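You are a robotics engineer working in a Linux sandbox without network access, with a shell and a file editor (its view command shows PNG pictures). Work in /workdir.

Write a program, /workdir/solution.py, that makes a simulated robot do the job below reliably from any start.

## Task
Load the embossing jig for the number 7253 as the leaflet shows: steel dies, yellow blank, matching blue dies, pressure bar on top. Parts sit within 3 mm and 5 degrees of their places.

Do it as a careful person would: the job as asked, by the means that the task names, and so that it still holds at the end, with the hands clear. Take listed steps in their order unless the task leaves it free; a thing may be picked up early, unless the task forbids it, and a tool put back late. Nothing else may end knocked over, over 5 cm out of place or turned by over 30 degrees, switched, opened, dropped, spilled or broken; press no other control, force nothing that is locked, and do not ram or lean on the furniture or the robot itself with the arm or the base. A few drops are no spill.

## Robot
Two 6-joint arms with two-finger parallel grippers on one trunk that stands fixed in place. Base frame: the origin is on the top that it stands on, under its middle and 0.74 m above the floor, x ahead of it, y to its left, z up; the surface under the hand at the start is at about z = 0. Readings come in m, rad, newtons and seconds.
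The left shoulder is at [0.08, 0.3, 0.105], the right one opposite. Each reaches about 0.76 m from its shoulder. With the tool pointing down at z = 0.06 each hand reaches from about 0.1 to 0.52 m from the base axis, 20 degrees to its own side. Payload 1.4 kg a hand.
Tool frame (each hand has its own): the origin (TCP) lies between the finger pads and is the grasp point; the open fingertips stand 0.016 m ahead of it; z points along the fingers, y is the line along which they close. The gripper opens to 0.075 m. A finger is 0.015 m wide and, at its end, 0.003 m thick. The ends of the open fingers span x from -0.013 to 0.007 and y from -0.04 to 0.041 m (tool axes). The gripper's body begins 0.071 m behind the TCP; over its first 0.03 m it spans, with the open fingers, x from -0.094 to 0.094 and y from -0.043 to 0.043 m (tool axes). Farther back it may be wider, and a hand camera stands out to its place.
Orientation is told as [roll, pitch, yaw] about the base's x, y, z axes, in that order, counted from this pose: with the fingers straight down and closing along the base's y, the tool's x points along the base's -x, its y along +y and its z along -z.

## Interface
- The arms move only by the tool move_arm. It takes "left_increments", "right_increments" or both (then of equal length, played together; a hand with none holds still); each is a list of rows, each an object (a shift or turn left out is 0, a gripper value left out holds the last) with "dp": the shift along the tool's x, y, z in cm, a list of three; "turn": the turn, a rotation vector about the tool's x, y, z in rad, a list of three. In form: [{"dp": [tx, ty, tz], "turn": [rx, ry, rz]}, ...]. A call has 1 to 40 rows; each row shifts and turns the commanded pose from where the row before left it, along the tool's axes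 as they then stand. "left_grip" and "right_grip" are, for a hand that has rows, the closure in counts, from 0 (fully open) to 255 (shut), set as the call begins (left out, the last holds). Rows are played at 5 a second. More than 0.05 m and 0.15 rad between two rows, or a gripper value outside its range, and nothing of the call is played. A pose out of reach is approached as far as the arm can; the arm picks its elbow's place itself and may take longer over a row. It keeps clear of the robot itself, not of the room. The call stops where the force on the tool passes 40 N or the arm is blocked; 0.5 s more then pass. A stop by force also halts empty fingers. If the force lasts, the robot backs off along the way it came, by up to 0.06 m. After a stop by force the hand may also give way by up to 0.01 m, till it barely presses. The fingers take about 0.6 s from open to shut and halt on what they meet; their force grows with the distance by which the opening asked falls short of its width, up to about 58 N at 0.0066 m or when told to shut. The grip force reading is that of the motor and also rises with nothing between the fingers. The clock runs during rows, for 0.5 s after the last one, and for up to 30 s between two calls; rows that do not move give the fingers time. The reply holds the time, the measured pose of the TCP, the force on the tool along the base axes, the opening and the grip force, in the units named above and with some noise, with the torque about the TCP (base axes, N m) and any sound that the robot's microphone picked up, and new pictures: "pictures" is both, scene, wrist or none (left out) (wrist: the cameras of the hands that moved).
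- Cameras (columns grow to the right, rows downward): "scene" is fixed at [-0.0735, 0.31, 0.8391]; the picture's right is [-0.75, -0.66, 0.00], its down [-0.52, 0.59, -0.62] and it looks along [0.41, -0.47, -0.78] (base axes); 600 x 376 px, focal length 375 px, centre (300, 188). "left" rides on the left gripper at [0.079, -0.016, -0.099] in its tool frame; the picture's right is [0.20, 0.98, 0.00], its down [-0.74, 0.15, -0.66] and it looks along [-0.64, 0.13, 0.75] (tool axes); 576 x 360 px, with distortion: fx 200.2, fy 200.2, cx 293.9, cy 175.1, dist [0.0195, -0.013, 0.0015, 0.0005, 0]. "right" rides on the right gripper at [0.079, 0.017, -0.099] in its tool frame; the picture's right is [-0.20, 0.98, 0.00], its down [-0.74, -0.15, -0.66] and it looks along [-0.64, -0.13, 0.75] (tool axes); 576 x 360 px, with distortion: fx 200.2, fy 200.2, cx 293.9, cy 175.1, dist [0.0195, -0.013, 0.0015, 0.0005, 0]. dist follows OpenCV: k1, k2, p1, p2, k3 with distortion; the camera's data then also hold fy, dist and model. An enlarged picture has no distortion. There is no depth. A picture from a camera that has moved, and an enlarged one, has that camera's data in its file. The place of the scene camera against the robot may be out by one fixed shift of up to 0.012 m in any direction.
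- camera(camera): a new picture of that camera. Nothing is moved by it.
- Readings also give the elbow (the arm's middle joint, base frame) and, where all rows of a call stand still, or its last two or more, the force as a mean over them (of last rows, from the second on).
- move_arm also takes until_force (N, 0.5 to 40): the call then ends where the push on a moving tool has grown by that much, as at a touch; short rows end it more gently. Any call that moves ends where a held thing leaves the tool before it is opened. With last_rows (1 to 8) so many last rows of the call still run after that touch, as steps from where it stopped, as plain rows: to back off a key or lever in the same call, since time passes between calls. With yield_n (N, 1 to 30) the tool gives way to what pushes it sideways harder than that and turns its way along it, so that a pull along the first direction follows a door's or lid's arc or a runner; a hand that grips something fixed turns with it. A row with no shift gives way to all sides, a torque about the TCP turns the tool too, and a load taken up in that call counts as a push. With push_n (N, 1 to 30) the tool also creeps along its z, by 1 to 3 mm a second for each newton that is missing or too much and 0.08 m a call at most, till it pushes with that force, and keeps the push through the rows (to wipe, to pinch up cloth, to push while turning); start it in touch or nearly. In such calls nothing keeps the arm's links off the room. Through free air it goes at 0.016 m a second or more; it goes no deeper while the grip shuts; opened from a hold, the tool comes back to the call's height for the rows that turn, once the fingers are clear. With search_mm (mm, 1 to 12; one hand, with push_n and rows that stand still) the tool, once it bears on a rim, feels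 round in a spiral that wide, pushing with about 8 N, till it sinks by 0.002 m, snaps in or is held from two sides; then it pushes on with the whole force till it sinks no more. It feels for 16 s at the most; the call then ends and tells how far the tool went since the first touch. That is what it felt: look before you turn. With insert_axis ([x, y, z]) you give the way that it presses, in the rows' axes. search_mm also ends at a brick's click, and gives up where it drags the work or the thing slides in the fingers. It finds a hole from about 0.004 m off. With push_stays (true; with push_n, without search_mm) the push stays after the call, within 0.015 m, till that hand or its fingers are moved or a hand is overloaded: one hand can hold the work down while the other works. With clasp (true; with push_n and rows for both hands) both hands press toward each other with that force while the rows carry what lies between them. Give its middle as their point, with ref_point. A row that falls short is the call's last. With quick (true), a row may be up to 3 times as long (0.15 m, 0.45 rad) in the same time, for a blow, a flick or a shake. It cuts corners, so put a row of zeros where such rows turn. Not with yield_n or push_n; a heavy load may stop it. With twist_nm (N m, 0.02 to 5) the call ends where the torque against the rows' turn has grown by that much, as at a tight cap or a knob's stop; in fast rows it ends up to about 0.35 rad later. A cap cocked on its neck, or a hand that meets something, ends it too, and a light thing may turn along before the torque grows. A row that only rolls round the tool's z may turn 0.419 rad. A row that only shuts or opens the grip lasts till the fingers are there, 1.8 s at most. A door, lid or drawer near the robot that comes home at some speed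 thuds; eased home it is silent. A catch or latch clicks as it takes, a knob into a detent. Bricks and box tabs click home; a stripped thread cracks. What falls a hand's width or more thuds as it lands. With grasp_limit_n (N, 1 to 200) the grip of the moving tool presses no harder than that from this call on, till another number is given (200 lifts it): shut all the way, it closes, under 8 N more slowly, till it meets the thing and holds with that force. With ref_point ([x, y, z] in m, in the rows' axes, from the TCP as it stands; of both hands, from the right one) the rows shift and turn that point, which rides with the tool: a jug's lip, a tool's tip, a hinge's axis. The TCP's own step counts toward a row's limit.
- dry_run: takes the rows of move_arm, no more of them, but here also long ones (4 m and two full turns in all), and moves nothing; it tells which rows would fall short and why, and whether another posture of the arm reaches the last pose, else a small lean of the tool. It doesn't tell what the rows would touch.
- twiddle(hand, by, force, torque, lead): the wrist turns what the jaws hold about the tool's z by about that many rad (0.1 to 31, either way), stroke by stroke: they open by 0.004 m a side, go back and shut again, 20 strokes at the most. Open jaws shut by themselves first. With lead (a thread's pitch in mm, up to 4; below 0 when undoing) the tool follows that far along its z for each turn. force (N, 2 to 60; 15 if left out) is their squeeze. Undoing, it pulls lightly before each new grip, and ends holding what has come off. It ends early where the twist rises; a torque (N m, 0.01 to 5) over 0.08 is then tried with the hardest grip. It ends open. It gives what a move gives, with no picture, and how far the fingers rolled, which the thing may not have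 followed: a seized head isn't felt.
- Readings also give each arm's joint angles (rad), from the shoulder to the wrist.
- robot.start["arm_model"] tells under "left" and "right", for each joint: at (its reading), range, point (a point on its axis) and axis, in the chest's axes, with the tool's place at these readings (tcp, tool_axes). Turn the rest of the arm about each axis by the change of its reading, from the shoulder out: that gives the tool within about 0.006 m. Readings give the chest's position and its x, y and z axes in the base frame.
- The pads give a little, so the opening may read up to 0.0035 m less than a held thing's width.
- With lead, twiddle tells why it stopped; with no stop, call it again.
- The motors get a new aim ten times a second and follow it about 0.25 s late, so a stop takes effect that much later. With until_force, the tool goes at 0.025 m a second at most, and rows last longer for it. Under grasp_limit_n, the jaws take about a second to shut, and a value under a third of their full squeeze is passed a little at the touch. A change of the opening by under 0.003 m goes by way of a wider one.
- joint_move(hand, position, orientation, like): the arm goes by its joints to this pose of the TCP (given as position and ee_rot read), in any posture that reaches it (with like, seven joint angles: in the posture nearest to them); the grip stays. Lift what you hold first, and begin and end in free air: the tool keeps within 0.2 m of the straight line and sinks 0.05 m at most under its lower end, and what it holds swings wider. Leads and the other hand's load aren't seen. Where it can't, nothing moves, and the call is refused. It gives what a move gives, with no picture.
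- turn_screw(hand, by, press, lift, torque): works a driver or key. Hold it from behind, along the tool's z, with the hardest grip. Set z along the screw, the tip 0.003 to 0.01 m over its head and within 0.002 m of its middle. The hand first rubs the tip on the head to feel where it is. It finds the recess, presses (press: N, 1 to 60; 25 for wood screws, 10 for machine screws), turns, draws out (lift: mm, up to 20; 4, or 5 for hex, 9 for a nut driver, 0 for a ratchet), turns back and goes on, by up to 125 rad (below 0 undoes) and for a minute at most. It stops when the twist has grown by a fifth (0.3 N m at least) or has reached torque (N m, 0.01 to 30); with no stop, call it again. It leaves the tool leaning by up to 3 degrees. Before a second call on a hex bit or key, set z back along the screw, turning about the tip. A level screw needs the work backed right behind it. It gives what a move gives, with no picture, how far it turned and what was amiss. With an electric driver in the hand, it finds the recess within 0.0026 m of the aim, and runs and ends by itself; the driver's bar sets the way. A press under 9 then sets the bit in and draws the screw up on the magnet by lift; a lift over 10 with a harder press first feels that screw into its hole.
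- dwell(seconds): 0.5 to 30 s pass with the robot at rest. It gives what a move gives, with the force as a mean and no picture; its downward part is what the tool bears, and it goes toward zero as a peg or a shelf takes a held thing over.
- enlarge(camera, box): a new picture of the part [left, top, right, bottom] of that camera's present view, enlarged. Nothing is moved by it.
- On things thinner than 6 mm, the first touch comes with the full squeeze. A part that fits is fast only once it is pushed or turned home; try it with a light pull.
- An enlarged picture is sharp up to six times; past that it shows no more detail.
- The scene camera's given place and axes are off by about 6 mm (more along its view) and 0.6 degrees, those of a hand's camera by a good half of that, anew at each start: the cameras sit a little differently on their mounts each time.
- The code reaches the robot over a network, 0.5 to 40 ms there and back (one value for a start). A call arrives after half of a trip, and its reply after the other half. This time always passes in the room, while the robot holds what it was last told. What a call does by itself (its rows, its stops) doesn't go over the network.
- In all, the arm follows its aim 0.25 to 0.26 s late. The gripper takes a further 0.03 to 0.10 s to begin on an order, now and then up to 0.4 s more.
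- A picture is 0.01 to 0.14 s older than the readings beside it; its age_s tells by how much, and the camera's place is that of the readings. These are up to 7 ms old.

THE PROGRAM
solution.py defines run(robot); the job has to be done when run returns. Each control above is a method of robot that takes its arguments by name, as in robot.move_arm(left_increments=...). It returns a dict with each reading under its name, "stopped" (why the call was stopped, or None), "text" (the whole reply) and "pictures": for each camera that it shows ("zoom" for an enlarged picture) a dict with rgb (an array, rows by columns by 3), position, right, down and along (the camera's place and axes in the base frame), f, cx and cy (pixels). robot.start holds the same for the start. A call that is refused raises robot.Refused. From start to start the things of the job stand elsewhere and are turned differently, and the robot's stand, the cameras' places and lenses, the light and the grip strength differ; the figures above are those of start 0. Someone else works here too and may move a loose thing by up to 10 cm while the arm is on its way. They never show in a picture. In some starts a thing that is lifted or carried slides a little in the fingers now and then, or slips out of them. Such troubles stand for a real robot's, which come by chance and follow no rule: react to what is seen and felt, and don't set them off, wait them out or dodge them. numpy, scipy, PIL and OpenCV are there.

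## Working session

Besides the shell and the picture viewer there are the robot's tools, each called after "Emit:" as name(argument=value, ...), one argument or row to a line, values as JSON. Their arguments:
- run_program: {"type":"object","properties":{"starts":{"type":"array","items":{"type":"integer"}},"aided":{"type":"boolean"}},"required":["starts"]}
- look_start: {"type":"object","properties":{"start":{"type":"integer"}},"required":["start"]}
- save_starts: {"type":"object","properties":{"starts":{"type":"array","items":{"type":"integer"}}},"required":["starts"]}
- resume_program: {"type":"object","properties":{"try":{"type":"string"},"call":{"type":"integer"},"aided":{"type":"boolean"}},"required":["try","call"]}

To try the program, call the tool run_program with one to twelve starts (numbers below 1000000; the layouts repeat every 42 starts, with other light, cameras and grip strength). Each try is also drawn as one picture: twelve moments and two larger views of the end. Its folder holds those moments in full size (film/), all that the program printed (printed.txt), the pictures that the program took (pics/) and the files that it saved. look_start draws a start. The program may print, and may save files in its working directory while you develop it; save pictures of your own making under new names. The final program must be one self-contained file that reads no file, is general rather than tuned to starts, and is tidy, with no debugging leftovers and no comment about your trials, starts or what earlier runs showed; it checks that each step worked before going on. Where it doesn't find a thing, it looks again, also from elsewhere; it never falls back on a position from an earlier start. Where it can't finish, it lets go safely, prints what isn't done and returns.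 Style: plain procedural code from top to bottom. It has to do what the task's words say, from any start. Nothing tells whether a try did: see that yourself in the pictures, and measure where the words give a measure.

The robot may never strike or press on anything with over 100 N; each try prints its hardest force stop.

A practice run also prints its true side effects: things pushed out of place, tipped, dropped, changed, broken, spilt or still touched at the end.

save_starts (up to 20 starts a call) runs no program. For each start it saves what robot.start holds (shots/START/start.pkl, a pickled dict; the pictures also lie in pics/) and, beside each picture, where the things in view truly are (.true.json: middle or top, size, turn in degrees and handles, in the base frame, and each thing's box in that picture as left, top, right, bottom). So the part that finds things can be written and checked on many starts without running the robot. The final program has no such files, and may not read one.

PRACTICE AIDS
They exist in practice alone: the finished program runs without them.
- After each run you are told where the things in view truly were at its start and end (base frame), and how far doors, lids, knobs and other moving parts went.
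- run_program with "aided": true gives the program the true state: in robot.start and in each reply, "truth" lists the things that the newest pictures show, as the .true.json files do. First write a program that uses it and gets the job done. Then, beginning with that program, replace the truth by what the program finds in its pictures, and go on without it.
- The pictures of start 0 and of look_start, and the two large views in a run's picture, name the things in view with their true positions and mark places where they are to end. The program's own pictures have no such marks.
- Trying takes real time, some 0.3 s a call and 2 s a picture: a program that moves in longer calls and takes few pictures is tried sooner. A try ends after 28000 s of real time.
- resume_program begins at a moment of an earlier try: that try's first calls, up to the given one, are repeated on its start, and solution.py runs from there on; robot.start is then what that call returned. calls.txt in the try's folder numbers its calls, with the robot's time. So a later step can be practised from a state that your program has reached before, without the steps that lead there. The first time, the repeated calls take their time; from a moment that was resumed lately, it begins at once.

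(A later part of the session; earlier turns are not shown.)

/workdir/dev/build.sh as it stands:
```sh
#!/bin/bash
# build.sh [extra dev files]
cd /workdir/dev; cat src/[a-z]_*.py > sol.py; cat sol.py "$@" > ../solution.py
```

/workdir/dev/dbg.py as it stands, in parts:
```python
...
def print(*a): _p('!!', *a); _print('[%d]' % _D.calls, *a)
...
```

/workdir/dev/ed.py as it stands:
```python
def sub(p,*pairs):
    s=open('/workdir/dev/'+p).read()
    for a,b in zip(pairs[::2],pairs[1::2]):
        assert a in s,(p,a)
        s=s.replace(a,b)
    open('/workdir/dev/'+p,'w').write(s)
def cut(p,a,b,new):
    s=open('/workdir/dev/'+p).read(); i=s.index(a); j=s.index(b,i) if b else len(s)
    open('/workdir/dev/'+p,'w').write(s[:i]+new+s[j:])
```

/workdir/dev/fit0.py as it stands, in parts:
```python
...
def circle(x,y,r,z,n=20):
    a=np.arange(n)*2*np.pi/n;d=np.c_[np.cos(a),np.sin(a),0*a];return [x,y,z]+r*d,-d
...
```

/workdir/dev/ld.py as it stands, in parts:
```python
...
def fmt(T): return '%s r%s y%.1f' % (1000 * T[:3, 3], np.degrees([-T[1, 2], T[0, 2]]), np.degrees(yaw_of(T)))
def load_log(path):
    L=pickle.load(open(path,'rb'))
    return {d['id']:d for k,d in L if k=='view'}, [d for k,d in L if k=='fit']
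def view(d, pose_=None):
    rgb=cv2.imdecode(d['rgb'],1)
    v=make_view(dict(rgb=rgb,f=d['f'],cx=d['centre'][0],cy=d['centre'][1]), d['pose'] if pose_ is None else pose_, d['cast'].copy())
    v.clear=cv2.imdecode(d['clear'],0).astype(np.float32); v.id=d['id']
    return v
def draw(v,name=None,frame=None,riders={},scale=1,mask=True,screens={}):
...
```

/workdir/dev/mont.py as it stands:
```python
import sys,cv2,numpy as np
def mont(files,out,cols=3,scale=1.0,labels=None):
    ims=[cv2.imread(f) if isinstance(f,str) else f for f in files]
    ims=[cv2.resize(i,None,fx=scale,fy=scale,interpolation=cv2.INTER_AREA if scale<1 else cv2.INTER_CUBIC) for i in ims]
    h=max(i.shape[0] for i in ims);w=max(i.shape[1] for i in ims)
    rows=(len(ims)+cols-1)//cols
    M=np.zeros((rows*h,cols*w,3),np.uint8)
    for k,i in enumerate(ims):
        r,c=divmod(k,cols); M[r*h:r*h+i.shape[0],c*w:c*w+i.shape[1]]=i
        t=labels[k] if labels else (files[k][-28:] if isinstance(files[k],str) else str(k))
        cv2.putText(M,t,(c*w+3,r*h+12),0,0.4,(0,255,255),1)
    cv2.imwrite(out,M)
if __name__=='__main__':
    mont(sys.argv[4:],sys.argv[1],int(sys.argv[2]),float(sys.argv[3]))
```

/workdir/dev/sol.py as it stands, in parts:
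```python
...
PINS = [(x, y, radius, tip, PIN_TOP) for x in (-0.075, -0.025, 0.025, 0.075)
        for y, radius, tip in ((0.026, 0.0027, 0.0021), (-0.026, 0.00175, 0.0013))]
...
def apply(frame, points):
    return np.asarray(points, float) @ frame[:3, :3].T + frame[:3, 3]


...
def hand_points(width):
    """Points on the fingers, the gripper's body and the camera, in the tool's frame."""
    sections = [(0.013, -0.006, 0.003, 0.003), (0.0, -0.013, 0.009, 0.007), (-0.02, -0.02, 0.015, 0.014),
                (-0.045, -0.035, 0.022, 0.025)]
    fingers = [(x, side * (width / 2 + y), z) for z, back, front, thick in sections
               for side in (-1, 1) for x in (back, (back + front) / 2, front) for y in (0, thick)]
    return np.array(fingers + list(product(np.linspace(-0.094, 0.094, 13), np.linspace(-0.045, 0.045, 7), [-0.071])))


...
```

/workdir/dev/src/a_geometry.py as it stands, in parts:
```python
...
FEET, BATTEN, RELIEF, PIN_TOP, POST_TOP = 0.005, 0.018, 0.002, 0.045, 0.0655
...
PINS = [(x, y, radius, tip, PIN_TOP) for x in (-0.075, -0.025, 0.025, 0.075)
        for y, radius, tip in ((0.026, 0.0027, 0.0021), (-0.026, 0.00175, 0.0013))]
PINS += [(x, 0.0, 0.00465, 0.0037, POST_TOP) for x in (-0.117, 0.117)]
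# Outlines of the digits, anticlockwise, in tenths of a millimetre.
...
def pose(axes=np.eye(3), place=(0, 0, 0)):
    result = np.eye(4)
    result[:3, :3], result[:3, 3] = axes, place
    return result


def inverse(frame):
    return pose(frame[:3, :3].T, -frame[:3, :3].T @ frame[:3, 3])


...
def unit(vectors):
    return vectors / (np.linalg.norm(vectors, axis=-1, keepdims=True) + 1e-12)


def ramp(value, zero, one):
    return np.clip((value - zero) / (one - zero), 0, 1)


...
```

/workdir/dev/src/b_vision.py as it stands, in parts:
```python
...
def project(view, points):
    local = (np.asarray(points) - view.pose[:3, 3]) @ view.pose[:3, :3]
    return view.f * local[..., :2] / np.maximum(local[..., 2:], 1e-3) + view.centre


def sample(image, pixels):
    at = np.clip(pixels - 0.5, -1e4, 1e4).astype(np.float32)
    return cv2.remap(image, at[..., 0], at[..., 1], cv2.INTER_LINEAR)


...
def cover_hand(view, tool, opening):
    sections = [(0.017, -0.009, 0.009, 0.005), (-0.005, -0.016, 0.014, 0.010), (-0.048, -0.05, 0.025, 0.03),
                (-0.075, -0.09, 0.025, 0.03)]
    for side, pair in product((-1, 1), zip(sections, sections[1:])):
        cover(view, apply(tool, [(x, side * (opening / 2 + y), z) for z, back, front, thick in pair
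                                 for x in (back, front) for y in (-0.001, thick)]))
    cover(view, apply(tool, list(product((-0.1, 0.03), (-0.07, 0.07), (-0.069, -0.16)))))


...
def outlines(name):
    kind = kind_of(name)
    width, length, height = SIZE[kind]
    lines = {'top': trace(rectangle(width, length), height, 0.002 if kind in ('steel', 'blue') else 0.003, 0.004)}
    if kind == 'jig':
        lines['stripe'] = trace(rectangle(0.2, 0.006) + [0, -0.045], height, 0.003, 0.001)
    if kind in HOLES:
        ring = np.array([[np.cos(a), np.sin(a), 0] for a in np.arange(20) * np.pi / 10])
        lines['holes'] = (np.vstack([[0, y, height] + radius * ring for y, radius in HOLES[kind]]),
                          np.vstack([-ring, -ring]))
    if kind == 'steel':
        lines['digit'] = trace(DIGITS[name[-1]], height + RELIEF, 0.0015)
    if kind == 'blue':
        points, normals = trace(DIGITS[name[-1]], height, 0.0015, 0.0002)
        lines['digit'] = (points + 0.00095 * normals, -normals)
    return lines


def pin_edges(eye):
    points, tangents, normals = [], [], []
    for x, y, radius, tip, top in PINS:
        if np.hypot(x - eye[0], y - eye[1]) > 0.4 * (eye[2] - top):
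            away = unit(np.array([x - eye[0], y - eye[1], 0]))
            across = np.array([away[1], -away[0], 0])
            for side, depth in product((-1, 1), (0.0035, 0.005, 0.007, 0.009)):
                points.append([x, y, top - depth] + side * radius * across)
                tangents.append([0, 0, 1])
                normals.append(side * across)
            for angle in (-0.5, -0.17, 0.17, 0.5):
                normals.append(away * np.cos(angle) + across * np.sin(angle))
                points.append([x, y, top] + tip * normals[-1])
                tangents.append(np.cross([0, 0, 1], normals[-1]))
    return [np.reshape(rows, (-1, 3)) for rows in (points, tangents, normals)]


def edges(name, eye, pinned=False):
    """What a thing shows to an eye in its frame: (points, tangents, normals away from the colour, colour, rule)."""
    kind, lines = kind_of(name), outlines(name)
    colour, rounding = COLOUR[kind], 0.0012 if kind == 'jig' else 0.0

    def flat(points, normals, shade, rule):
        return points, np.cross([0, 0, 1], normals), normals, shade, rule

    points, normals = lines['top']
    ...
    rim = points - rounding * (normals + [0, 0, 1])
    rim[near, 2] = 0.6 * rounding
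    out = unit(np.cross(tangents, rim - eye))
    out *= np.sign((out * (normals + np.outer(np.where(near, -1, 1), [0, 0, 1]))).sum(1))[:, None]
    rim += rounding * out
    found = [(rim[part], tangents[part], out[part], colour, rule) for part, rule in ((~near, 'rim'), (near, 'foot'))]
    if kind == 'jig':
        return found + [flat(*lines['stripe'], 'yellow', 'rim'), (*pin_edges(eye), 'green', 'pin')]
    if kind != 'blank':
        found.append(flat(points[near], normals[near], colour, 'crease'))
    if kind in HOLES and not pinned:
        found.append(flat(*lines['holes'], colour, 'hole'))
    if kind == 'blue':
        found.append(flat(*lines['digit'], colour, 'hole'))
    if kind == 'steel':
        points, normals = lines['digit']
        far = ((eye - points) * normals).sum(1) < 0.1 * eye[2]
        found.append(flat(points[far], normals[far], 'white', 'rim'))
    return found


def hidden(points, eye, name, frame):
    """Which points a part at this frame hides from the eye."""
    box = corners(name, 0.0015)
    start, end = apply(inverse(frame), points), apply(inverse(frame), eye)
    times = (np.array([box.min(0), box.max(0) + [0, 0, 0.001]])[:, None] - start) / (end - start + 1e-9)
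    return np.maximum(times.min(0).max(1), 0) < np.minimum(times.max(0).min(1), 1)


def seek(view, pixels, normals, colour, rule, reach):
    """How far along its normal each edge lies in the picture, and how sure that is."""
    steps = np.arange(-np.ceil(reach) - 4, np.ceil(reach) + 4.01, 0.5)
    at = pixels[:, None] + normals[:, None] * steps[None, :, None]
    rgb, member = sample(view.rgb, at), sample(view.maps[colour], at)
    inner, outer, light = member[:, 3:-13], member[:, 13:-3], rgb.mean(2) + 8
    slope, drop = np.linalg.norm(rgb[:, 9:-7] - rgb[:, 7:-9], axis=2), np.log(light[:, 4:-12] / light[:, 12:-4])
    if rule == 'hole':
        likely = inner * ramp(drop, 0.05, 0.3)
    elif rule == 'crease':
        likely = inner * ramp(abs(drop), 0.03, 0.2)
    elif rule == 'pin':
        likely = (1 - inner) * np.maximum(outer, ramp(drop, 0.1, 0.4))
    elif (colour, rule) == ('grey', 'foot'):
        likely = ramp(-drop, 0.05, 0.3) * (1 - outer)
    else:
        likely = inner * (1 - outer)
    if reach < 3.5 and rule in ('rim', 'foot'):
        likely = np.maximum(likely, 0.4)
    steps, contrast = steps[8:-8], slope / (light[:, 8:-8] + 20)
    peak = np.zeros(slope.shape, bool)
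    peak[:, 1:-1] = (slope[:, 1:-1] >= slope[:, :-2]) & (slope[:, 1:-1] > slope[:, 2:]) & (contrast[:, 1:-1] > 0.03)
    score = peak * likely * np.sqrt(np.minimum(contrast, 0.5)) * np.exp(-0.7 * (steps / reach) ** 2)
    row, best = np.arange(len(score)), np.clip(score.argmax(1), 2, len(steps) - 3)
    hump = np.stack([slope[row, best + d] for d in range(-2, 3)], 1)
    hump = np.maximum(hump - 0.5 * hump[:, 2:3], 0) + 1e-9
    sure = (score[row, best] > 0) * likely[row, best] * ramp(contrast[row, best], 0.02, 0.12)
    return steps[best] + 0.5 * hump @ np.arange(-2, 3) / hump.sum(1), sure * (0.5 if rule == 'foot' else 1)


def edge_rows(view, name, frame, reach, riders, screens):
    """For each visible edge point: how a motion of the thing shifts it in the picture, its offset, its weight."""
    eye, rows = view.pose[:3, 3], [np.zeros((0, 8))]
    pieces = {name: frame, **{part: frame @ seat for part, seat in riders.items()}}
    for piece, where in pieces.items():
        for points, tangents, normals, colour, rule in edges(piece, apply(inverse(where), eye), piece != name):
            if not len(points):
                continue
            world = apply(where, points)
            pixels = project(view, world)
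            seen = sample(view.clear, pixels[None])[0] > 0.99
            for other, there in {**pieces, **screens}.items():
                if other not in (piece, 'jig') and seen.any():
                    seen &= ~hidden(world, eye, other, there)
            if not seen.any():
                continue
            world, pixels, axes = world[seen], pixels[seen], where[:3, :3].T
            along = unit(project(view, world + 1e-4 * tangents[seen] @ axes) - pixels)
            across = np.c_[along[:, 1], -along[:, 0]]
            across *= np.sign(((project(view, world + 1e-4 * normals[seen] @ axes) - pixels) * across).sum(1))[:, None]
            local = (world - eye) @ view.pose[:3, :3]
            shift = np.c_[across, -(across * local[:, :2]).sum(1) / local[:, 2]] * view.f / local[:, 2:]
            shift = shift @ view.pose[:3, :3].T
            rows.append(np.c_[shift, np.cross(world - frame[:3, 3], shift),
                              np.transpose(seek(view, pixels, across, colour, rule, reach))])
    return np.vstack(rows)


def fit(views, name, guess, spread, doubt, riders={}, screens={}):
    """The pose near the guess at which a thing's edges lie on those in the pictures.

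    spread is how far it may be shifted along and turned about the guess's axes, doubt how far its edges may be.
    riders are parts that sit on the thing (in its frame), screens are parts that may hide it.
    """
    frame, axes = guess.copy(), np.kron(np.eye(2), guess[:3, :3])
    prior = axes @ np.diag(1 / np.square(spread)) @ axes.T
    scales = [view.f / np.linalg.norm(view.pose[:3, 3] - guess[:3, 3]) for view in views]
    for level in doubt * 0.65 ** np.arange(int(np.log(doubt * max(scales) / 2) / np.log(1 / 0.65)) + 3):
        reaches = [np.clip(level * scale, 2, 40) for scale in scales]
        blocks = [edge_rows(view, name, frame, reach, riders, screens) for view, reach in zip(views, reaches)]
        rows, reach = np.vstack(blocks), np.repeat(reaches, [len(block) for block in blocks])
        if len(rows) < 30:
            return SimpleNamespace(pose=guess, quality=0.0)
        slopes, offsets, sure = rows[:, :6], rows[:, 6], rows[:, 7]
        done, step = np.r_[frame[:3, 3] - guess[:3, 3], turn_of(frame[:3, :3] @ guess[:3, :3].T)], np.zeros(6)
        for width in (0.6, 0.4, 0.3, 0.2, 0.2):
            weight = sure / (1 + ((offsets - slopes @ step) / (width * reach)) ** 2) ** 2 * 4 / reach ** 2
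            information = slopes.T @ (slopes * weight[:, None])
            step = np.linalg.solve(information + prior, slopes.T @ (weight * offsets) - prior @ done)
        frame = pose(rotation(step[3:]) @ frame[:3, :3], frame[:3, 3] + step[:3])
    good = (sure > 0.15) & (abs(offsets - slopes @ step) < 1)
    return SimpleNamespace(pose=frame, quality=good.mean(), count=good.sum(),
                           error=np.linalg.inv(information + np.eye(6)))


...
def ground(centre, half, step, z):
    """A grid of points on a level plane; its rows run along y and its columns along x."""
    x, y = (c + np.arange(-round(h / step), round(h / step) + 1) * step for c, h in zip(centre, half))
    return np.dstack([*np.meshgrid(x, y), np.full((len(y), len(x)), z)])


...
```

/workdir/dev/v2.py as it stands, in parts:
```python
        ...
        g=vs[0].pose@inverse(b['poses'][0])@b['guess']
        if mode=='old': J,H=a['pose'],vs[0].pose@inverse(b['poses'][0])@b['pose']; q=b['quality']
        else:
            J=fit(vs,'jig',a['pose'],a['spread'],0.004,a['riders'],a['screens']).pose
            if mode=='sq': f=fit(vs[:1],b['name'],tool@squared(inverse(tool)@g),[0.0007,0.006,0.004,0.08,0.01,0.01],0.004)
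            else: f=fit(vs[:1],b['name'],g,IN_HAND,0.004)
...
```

View /workdir/dev/o1.png

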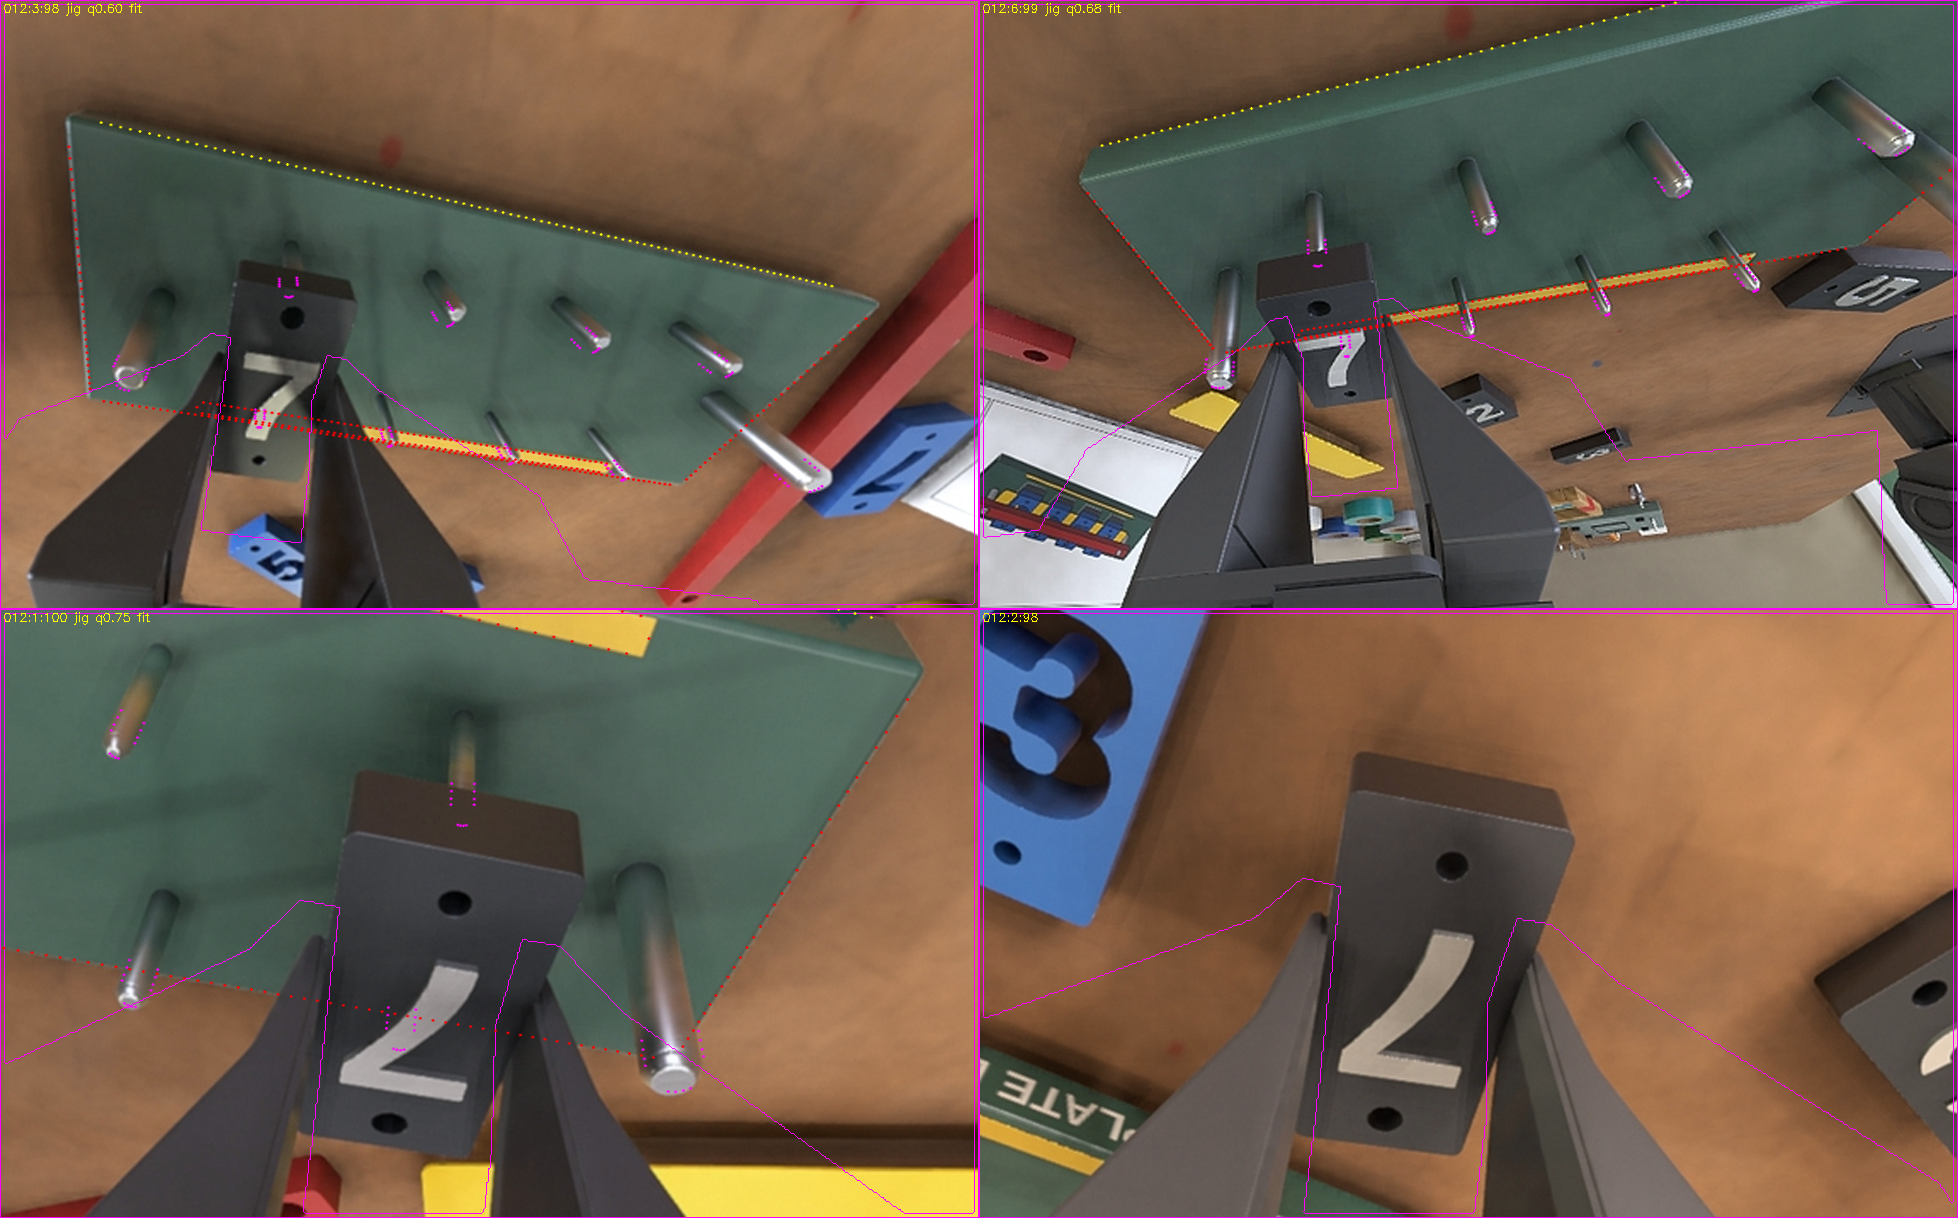

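```bash
cd /workdir/dev; cat > v3.py <<'E'
from ld import *
rows=[]
for r in ['012_start1','012_start2','012_start3','012_start6']:
    V,F=load_log(f'../runs/{r}/log.pkl'); seen={}
    for a in F:
        if a['name']=='jig' and len(a['views'])==2 and a['quality']>.58: seen[len(a['riders'])]=a
    for k in [0,1,3,6,9]:
        if k not in seen: continue
        a=seen[k]; row=[]
        for n in (0,1):
          v=view(V[a['views'][n]],a['poses'][n])
          for x,y,rad,tip,top in PINS:
            g=apply(a['pose'],ground((x,y),(0.008,0.008),0.0002,top)); p=project(v,g)
            im=sample(v.rgb,p)[...,::-1].astype(np.uint8).copy()
            cv2.circle(im,(40*16,40*16),int(tip/0.0002*16),(0,0,255),1,cv2.LINE_AA,4) if 0 else None
            im[40,40]=im[39,40]=im[40,39]=im[39,39]=(0,0,255)
            if sample(v.clear,p)[40,40]<.5: im//=2
            row.append(im)
        rows.append(np.hstack(row))
cv2.imwrite('o1.png',np.vstack(rows))
E
python3 v3.py
```

```text
(no output)
```

View /workdir/dev/o1.png

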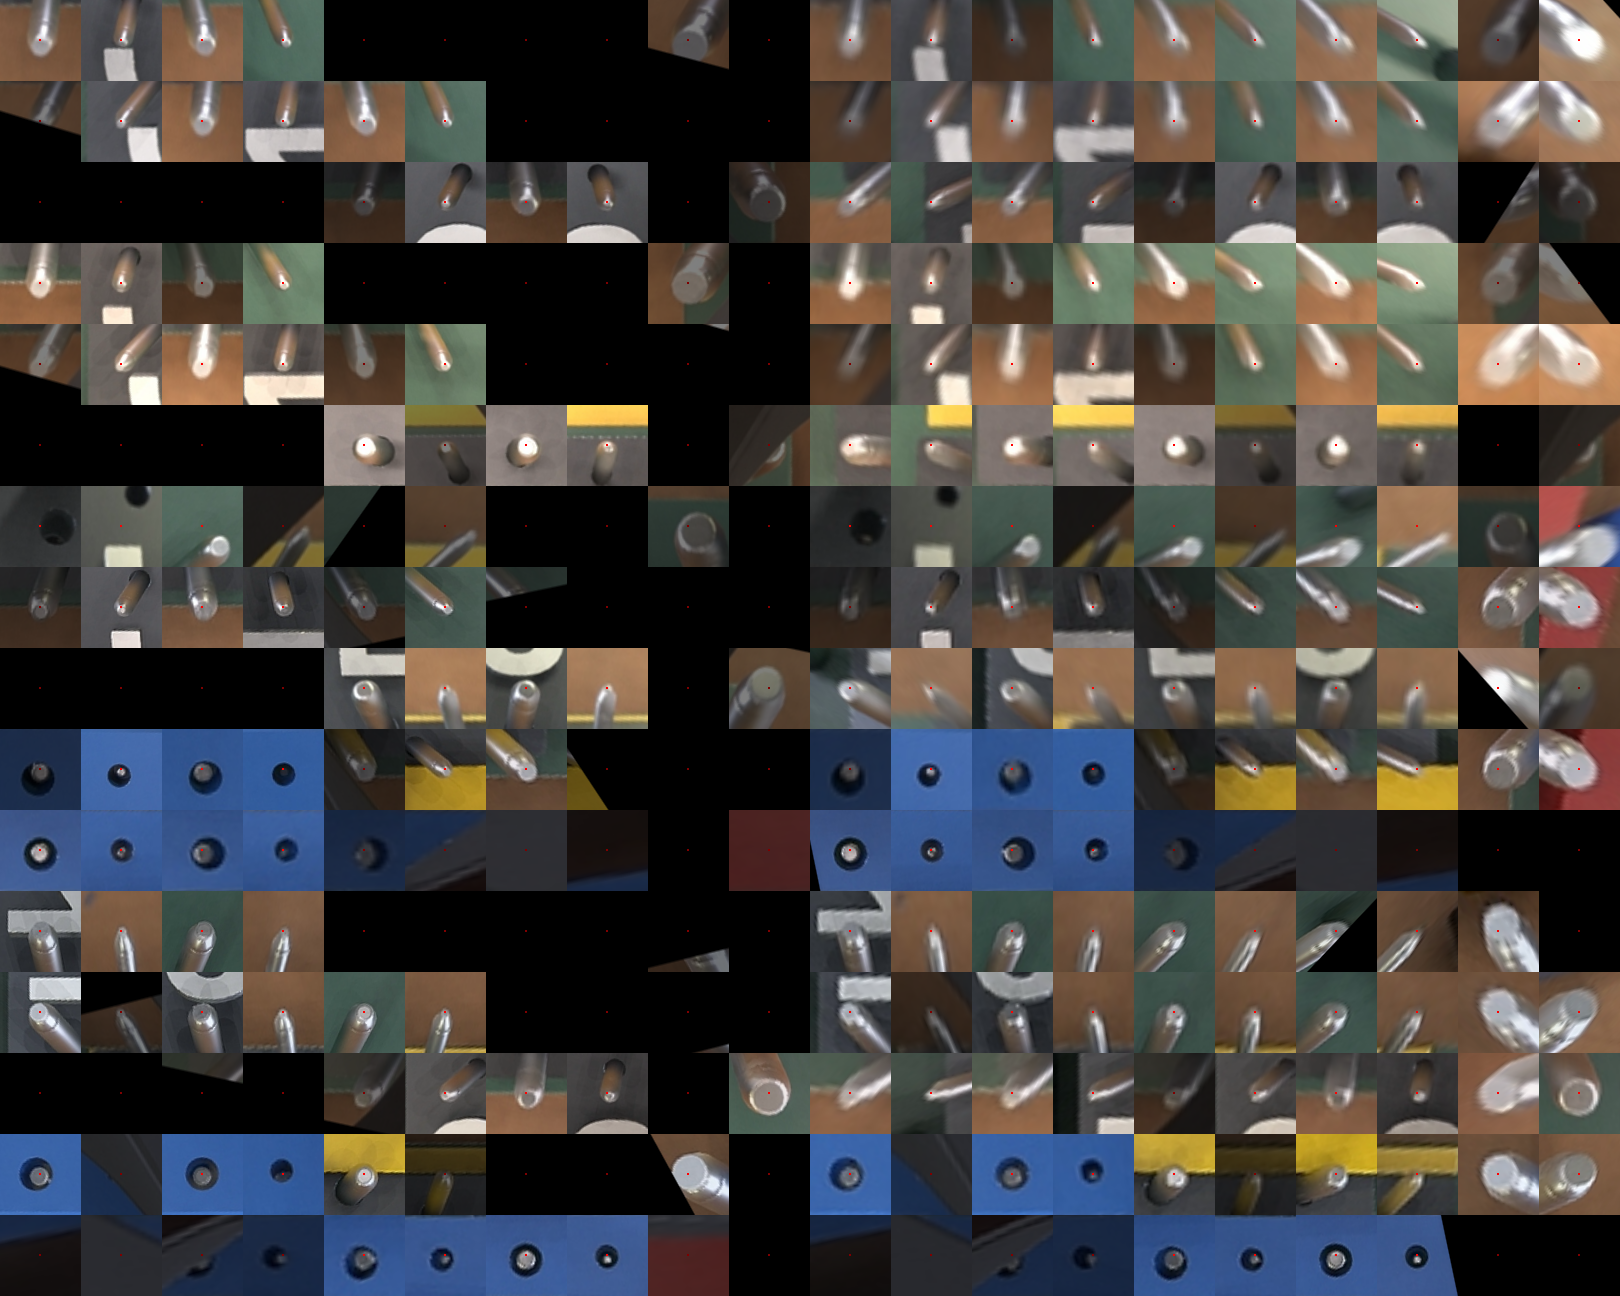

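```bash
cd /workdir/dev; cp -r src src_v1; python3 - <<'E'
from ed import *
cut('src/b_vision.py','def pin_edges(eye):','def edges(name','')
sub('src/b_vision.py',"""    if kind == 'jig':
        return found + [flat(*lines['stripe'], 'yellow', 'rim'), (*pin_edges(eye), 'green', 'pin')]
    if kind != 'blank':
        found.append(flat(points[near], normals[near], colour, 'crease'))
""","""    if kind != 'blank':
        found.append(flat((points - 0.3 * rounding * (normals + [0, 0, 1]))[near], normals[near], colour, 'crease'))
    if kind == 'jig':
        found.append(flat(*lines['stripe'], 'yellow', 'rim'))
""","""    elif rule == 'pin':
        likely = (1 - inner) * np.maximum(outer, ramp(drop, 0.1, 0.4))
""","",
"""def edge_rows(view, name, frame, reach, riders, screens):
""","""def visible(view, points, screens):
    seen = sample(view.clear, project(view, points)[None])[0] > 0.99
    for name, frame in screens.items():
        if name != 'jig' and seen.any():
            seen &= ~hidden(points, view.pose[:3, 3], name, frame)
    return seen


def slopes_at(view, points, across, frame):
    \"\"\"How far points of a thing move along these directions of the picture as it is shifted and turned.\"\"\"
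    local = (points - view.pose[:3, 3]) @ view.pose[:3, :3]
    shift = np.c_[across, -(across * local[:, :2]).sum(1) / local[:, 2]] * view.f / local[:, 2:] @ view.pose[:3, :3].T
    return np.c_[shift, np.cross(points - frame[:3, 3], shift)]


def pin_rows(view, frame, reach, screens):
    \"\"\"Rows like those of the edges, for the bright tops of the jig's pins and posts.\"\"\"
    eye, rows = apply(inverse(frame), view.pose[:3, 3]), [np.zeros((0, 9))]
    for x, y, radius, tip, top in PINS:
        centre, slant = apply(frame, [[x, y, top]]), (eye[:2] - [x, y]) / (eye[2] - top)
        scale, step = view.f / np.linalg.norm(centre - view.pose[:3, 3]), radius / 6
        if np.linalg.norm(slant) > 1.8 or radius * scale < 2.5 or not visible(view, centre, screens)[0]:
            continue
        span, cell = min(max(reach / scale, 0.0015), 0.012), ground((0, 0), (12 * step,) * 2, step, 0)[..., :2]
        shaft = np.min([np.linalg.norm(cell - slant * depth, axis=2) for depth in np.arange(1, 8) * radius], 0) - radius
        cap = np.linalg.norm(cell, axis=2) - tip
        ring = (np.minimum(shaft, cap) > step) & (cap < 5 * step) & (cell @ unit(slant) < tip)
        grid = apply(frame, ground((x, y), (span + 12 * step,) * 2, step, top))
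        match = cv2.matchTemplate(np.log(sample(view.rgb, project(view, grid)).min(2) + 20),
                                  np.float32((cap < 0) / (cap < 0).sum() - ring / ring.sum()), cv2.TM_CCORR)
        grid = grid[12:-12, 12:-12]
        score = match * np.exp(-0.3 * (np.linalg.norm(grid - centre, axis=2) / span) ** 2)
        peak = np.maximum(score - 0.9 * score.max(), 0) + 1e-9
        offset = project(view, np.tensordot(peak, grid, 2) / peak.sum()) - project(view, centre[0])
        loose = max(1, 0.0012 * scale / reach)
        rows.append(np.c_[slopes_at(view, centre[[0, 0]], np.eye(2), frame) / loose / 2, offset / loose / 2,
                          [ramp(match.max(), 0.1, 0.35)] * 2, [PIN_WEIGHT] * 2])
    return np.vstack(rows)


PIN_WEIGHT = 60


def edge_rows(view, name, frame, reach, riders, screens):
""")
cut('src/b_vision.py',"""    eye, rows = view.pose[:3, 3], [np.zeros((0, 8))]""","def fit(views","""    pieces = {name: frame, **{part: frame @ seat for part, seat in riders.items()}}
    rows = [pin_rows(view, frame, reach, {**pieces, **screens}) if name == 'jig' else np.zeros((0, 9))]
    for piece, where in pieces.items():
        others = {other: there for other, there in {**pieces, **screens}.items() if other != piece}
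        for points, tangents, normals, colour, rule in edges(piece, apply(inverse(where), view.pose[:3, 3]), piece != name):
            seen = visible(view, apply(where, points), others) if len(points) else []
            if not any(seen):
                continue
            world, axes = apply(where, points[seen]), where[:3, :3].T
            pixels = project(view, world)
            along = unit(project(view, world + 1e-4 * tangents[seen] @ axes) - pixels)
            across = np.c_[along[:, 1], -along[:, 0]]
            across *= np.sign(((project(view, world + 1e-4 * normals[seen] @ axes) - pixels) * across).sum(1))[:, None]
            rows.append(np.c_[slopes_at(view, world, across, frame), np.transpose(seek(view, pixels, across, colour, rule, reach)),
                              np.full(len(world), 0.5 if rule == 'foot' or (rule, piece) == ('crease', 'jig') else 1)])
    return np.vstack(rows)


""")
sub('src/b_vision.py',"sure * (0.5 if rule == 'foot' else 1)","sure",
"slopes, offsets, sure = rows[:, :6], rows[:, 6], rows[:, 7]","slopes, offsets, sure, worth = rows[:, :6], *rows[:, 6:].T",
"weight = sure / (1","weight = sure * worth / (1",
"good = (sure > 0.15)","good = (sure > 0.2)",
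"quality=good.mean(), count","quality=np.average(good, weights=np.minimum(worth, 8)), count")
sub('src/a_geometry.py',"((0.026, 0.0027, 0.0021), (-0.026, 0.00175, 0.0013))","((0.026, 0.0027, 0.0017), (-0.026, 0.00175, 0.001))","0.00465, 0.0037, POST_TOP","0.00465, 0.0032, POST_TOP")
sub('v2.py',"""        if mode=='old': J""","""        if mode=='pw': sol.PIN_WEIGHT=float(sys.argv[3])
        if mode=='old': J""","if mode=='sq':","if mode in ('sq','pw'):")
E
./build.sh; python3 v2.py sq; for w in 0.001 200; do python3 v2.py pw '' $w | tail -4; done
```

```text
steel bias [ 0.   -0.35 -0.81  0.02 -0.26 -1.04 -0.53  1.64 -0.83  0.13 -0.57 -1.59 -0.72 -0.27 -0.64 -0.27] mean -0.38 sd 0.67 scatter 0.23
blank bias [ 1.02 -4.34] mean -1.66 sd 2.68 scatter 1.02
blue bias [ 0.9   0.35  0.43  0.37 -0.01 -0.32  0.94  0.97] mean 0.45 sd 0.44 scatter 0.14
bar bias [2.13 2.46] mean 2.29 sd 0.16 scatter 1.28
steel bias [-1.24 -0.03 -0.72  0.01 -1.01 -0.84 -0.29  1.38  0.14  0.58 -0.52 -0.63 -0.67  0.05 -0.4   0.67] mean -0.22 sd 0.66 scatter 0.23
blank bias [ 1.95 -4.38] mean -1.22 sd 3.16 scatter 1.02
blue bias [0.52 0.27 0.39 0.35 0.78 0.12 0.97 0.94] mean 0.54 sd 0.30 scatter 0.14
bar bias [2.13 2.46] mean 2.29 sd 0.16 scatter 1.28
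steel bias [ 0.03 -0.3  -0.83  0.   -0.22 -1.08 -0.58  1.68 -0.81  0.09 -1.32 -2.52 -0.46 -0.28 -1.04 -0.27] mean -0.49 sd 0.85 scatter 0.23
blank bias [ 0.96 -4.34] mean -1.69 sd 2.65 scatter 1.02
blue bias [ 0.87  0.42  0.44  0.36  0.03 -0.18  1.05  1.03] mean 0.50 sd 0.42 scatter 0.14
bar bias [2.13 2.46] mean 2.29 sd 0.16 scatter 1.28
```

```bash
cd /workdir/dev; python3 v2.py pw '' 20 | tail -4; cat > v4.py <<'E'
from ld import *
import sol,sys
from mont import mont
sol.PIN_WEIGHT=20
ims=[];lab=[]
for r,i in (('012_start3',91),('012_start3',98),('012_start2',539),('012_start6',178)):
    V,F=load_log(f'../runs/{r}/log.pkl')
    a=[f for f in F if f['name']=='jig' and i in f['views']][0]
    vs=[view(V[i],p) for i,p in zip(a['views'],a['poses'])]
    f=fit(vs,'jig',a['guess'],a['spread'],a['doubt'],a['riders'],a['screens'])
    print(r,i,a['doubt'],'old q %.2f'%a['quality'],'new q %.2f'%f.quality,fmt(f.pose),fmt(a['pose']))
    im=draw(vs[1],'jig',f.pose,a['riders'],scale=1.5)
    for x,y,rad,tip,top in PINS:
        p=project(vs[1],apply(f.pose,[x,y,top]))*1.5; cv2.circle(im,(int(p[0]),int(p[1])),2,(255,0,255),-1)
    ims.append(im); lab.append('')
mont(ims,'o1.png',2,1,lab)
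E
python3 v4.py
```

```text
steel bias [-0.02 -0.33 -0.77  0.   -0.23 -0.97 -0.42  1.54 -0.36  0.32 -0.51 -0.72 -0.72 -0.07 -0.43  0.26] mean -0.21 sd 0.57 scatter 0.23
blank bias [ 1.14 -4.34] mean -1.60 sd 2.74 scatter 1.02
blue bias [ 0.88  0.31  0.41  0.36  0.05 -0.38  0.94  0.95] mean 0.44 sd 0.44 scatter 0.14
bar bias [2.13 2.46] mean 2.29 sd 0.16 scatter 1.28
012_start3 91 0.012 old q 0.62 new q 0.73 [254.2 -59.8   4.9] r[-0.7  0.6] y-14.3 [253.4 -60.5   3.5] r[-0. -0.] y-14.4
012_start3 98 0.004 old q 0.60 new q 0.74 [254.4 -57.4   5.7] r[-0.8  0.9] y-14.0 [253.2 -58.    4.6] r[ 0.4 -0.3] y-13.8
012_start2 539 0.004 old q 0.69 new q 0.92 [345.4 -31.1   8.5] r[-0.6 -0.7] y-90.2 [345.4 -31.1   8.6] r[-0.6 -0.8] y-90.2
012_start6 178 0.012 old q 0.84 new q 0.92 [277.4 -78.5   4.8] r[-0.1  0.8] y155.3 [277.4 -78.5   4.8] r[-0.2  0.9] y155.3
```

View /workdir/dev/o1.png

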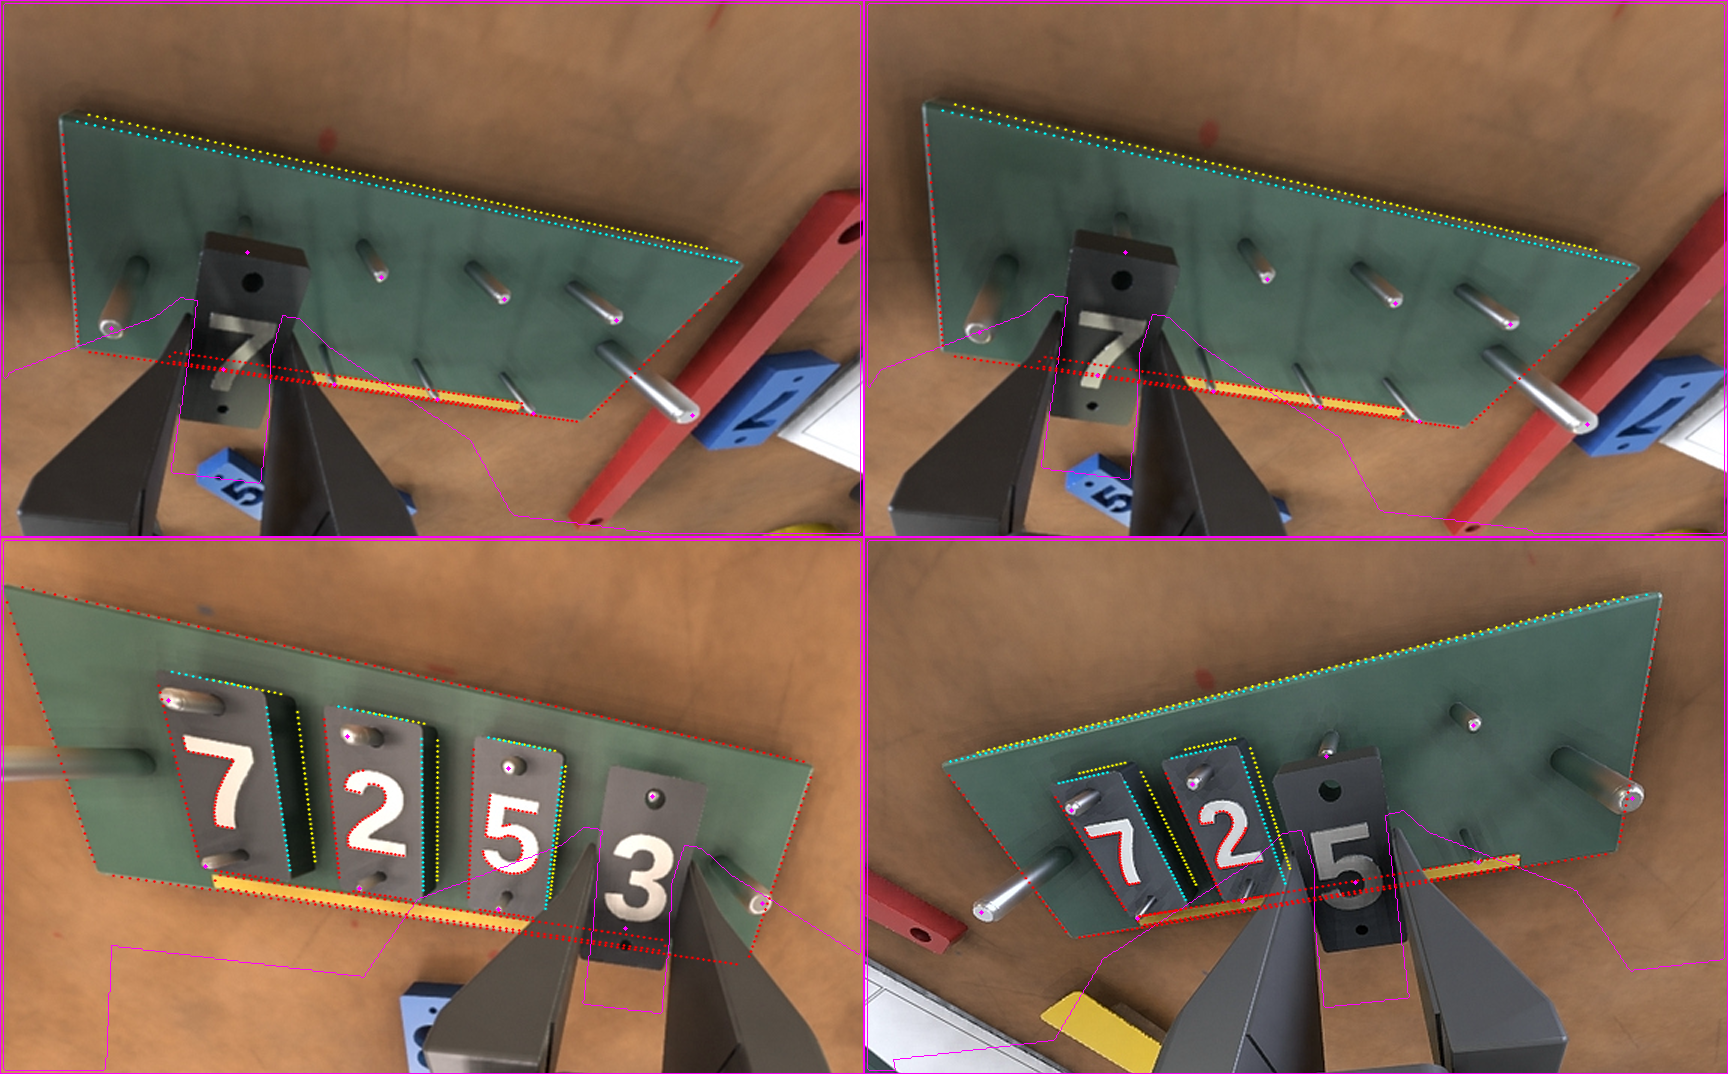

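```bash
cd /workdir/dev; python3 - <<'E'
from ed import *
sub('src/b_vision.py',"[PIN_WEIGHT] * 2","[20, 20]","PIN_WEIGHT = 60\n\n\n","")
sub('src/b_vision.py',"""    sections = [(0.017, -0.009, 0.009, 0.005), (-0.005, -0.016, 0.014, 0.010), (-0.048, -0.05, 0.025, 0.03),
                (-0.075, -0.09, 0.025, 0.03)]""","""    sections = [(0.0165, -0.009, 0.0075, 0.0045), (-0.005, -0.016, 0.010, 0.008), (-0.052, -0.04, 0.015, 0.026),
                (-0.078, -0.09, 0.015, 0.026)]""","for y in (-0.001, thick)","for y in (0, thick)",
"product((-0.1, 0.03), (-0.07, 0.07), (-0.069, -0.16))","product((-0.09, 0.02), (-0.05, 0.05), (-0.073, -0.16))")
E
./build.sh; cat > v5.py <<'E'
from ld import *
from mont import mont
ims=[];lab=[]
for r,ids in (('012_start6',(99,266,640,50,441)),('012_start3',(98,45,648)),('012_start1',(100,60,216+2)),('012_start2',(60,))):
    V,F=load_log(f'../runs/{r}/log.pkl')
    for i in ids:
        while i not in V: i+=1
        d=V[i]; v=view(d); v.clear[:]=1; cover_hand(v,d['tool'],d['width']); ims.append(draw(v,scale=0.85)); lab.append(f"{r} {i} w{d['width']*1000:.0f}")
mont(ims,'o1.png',4,1,lab)
E
python3 v5.py
```

```text
(no output)
```

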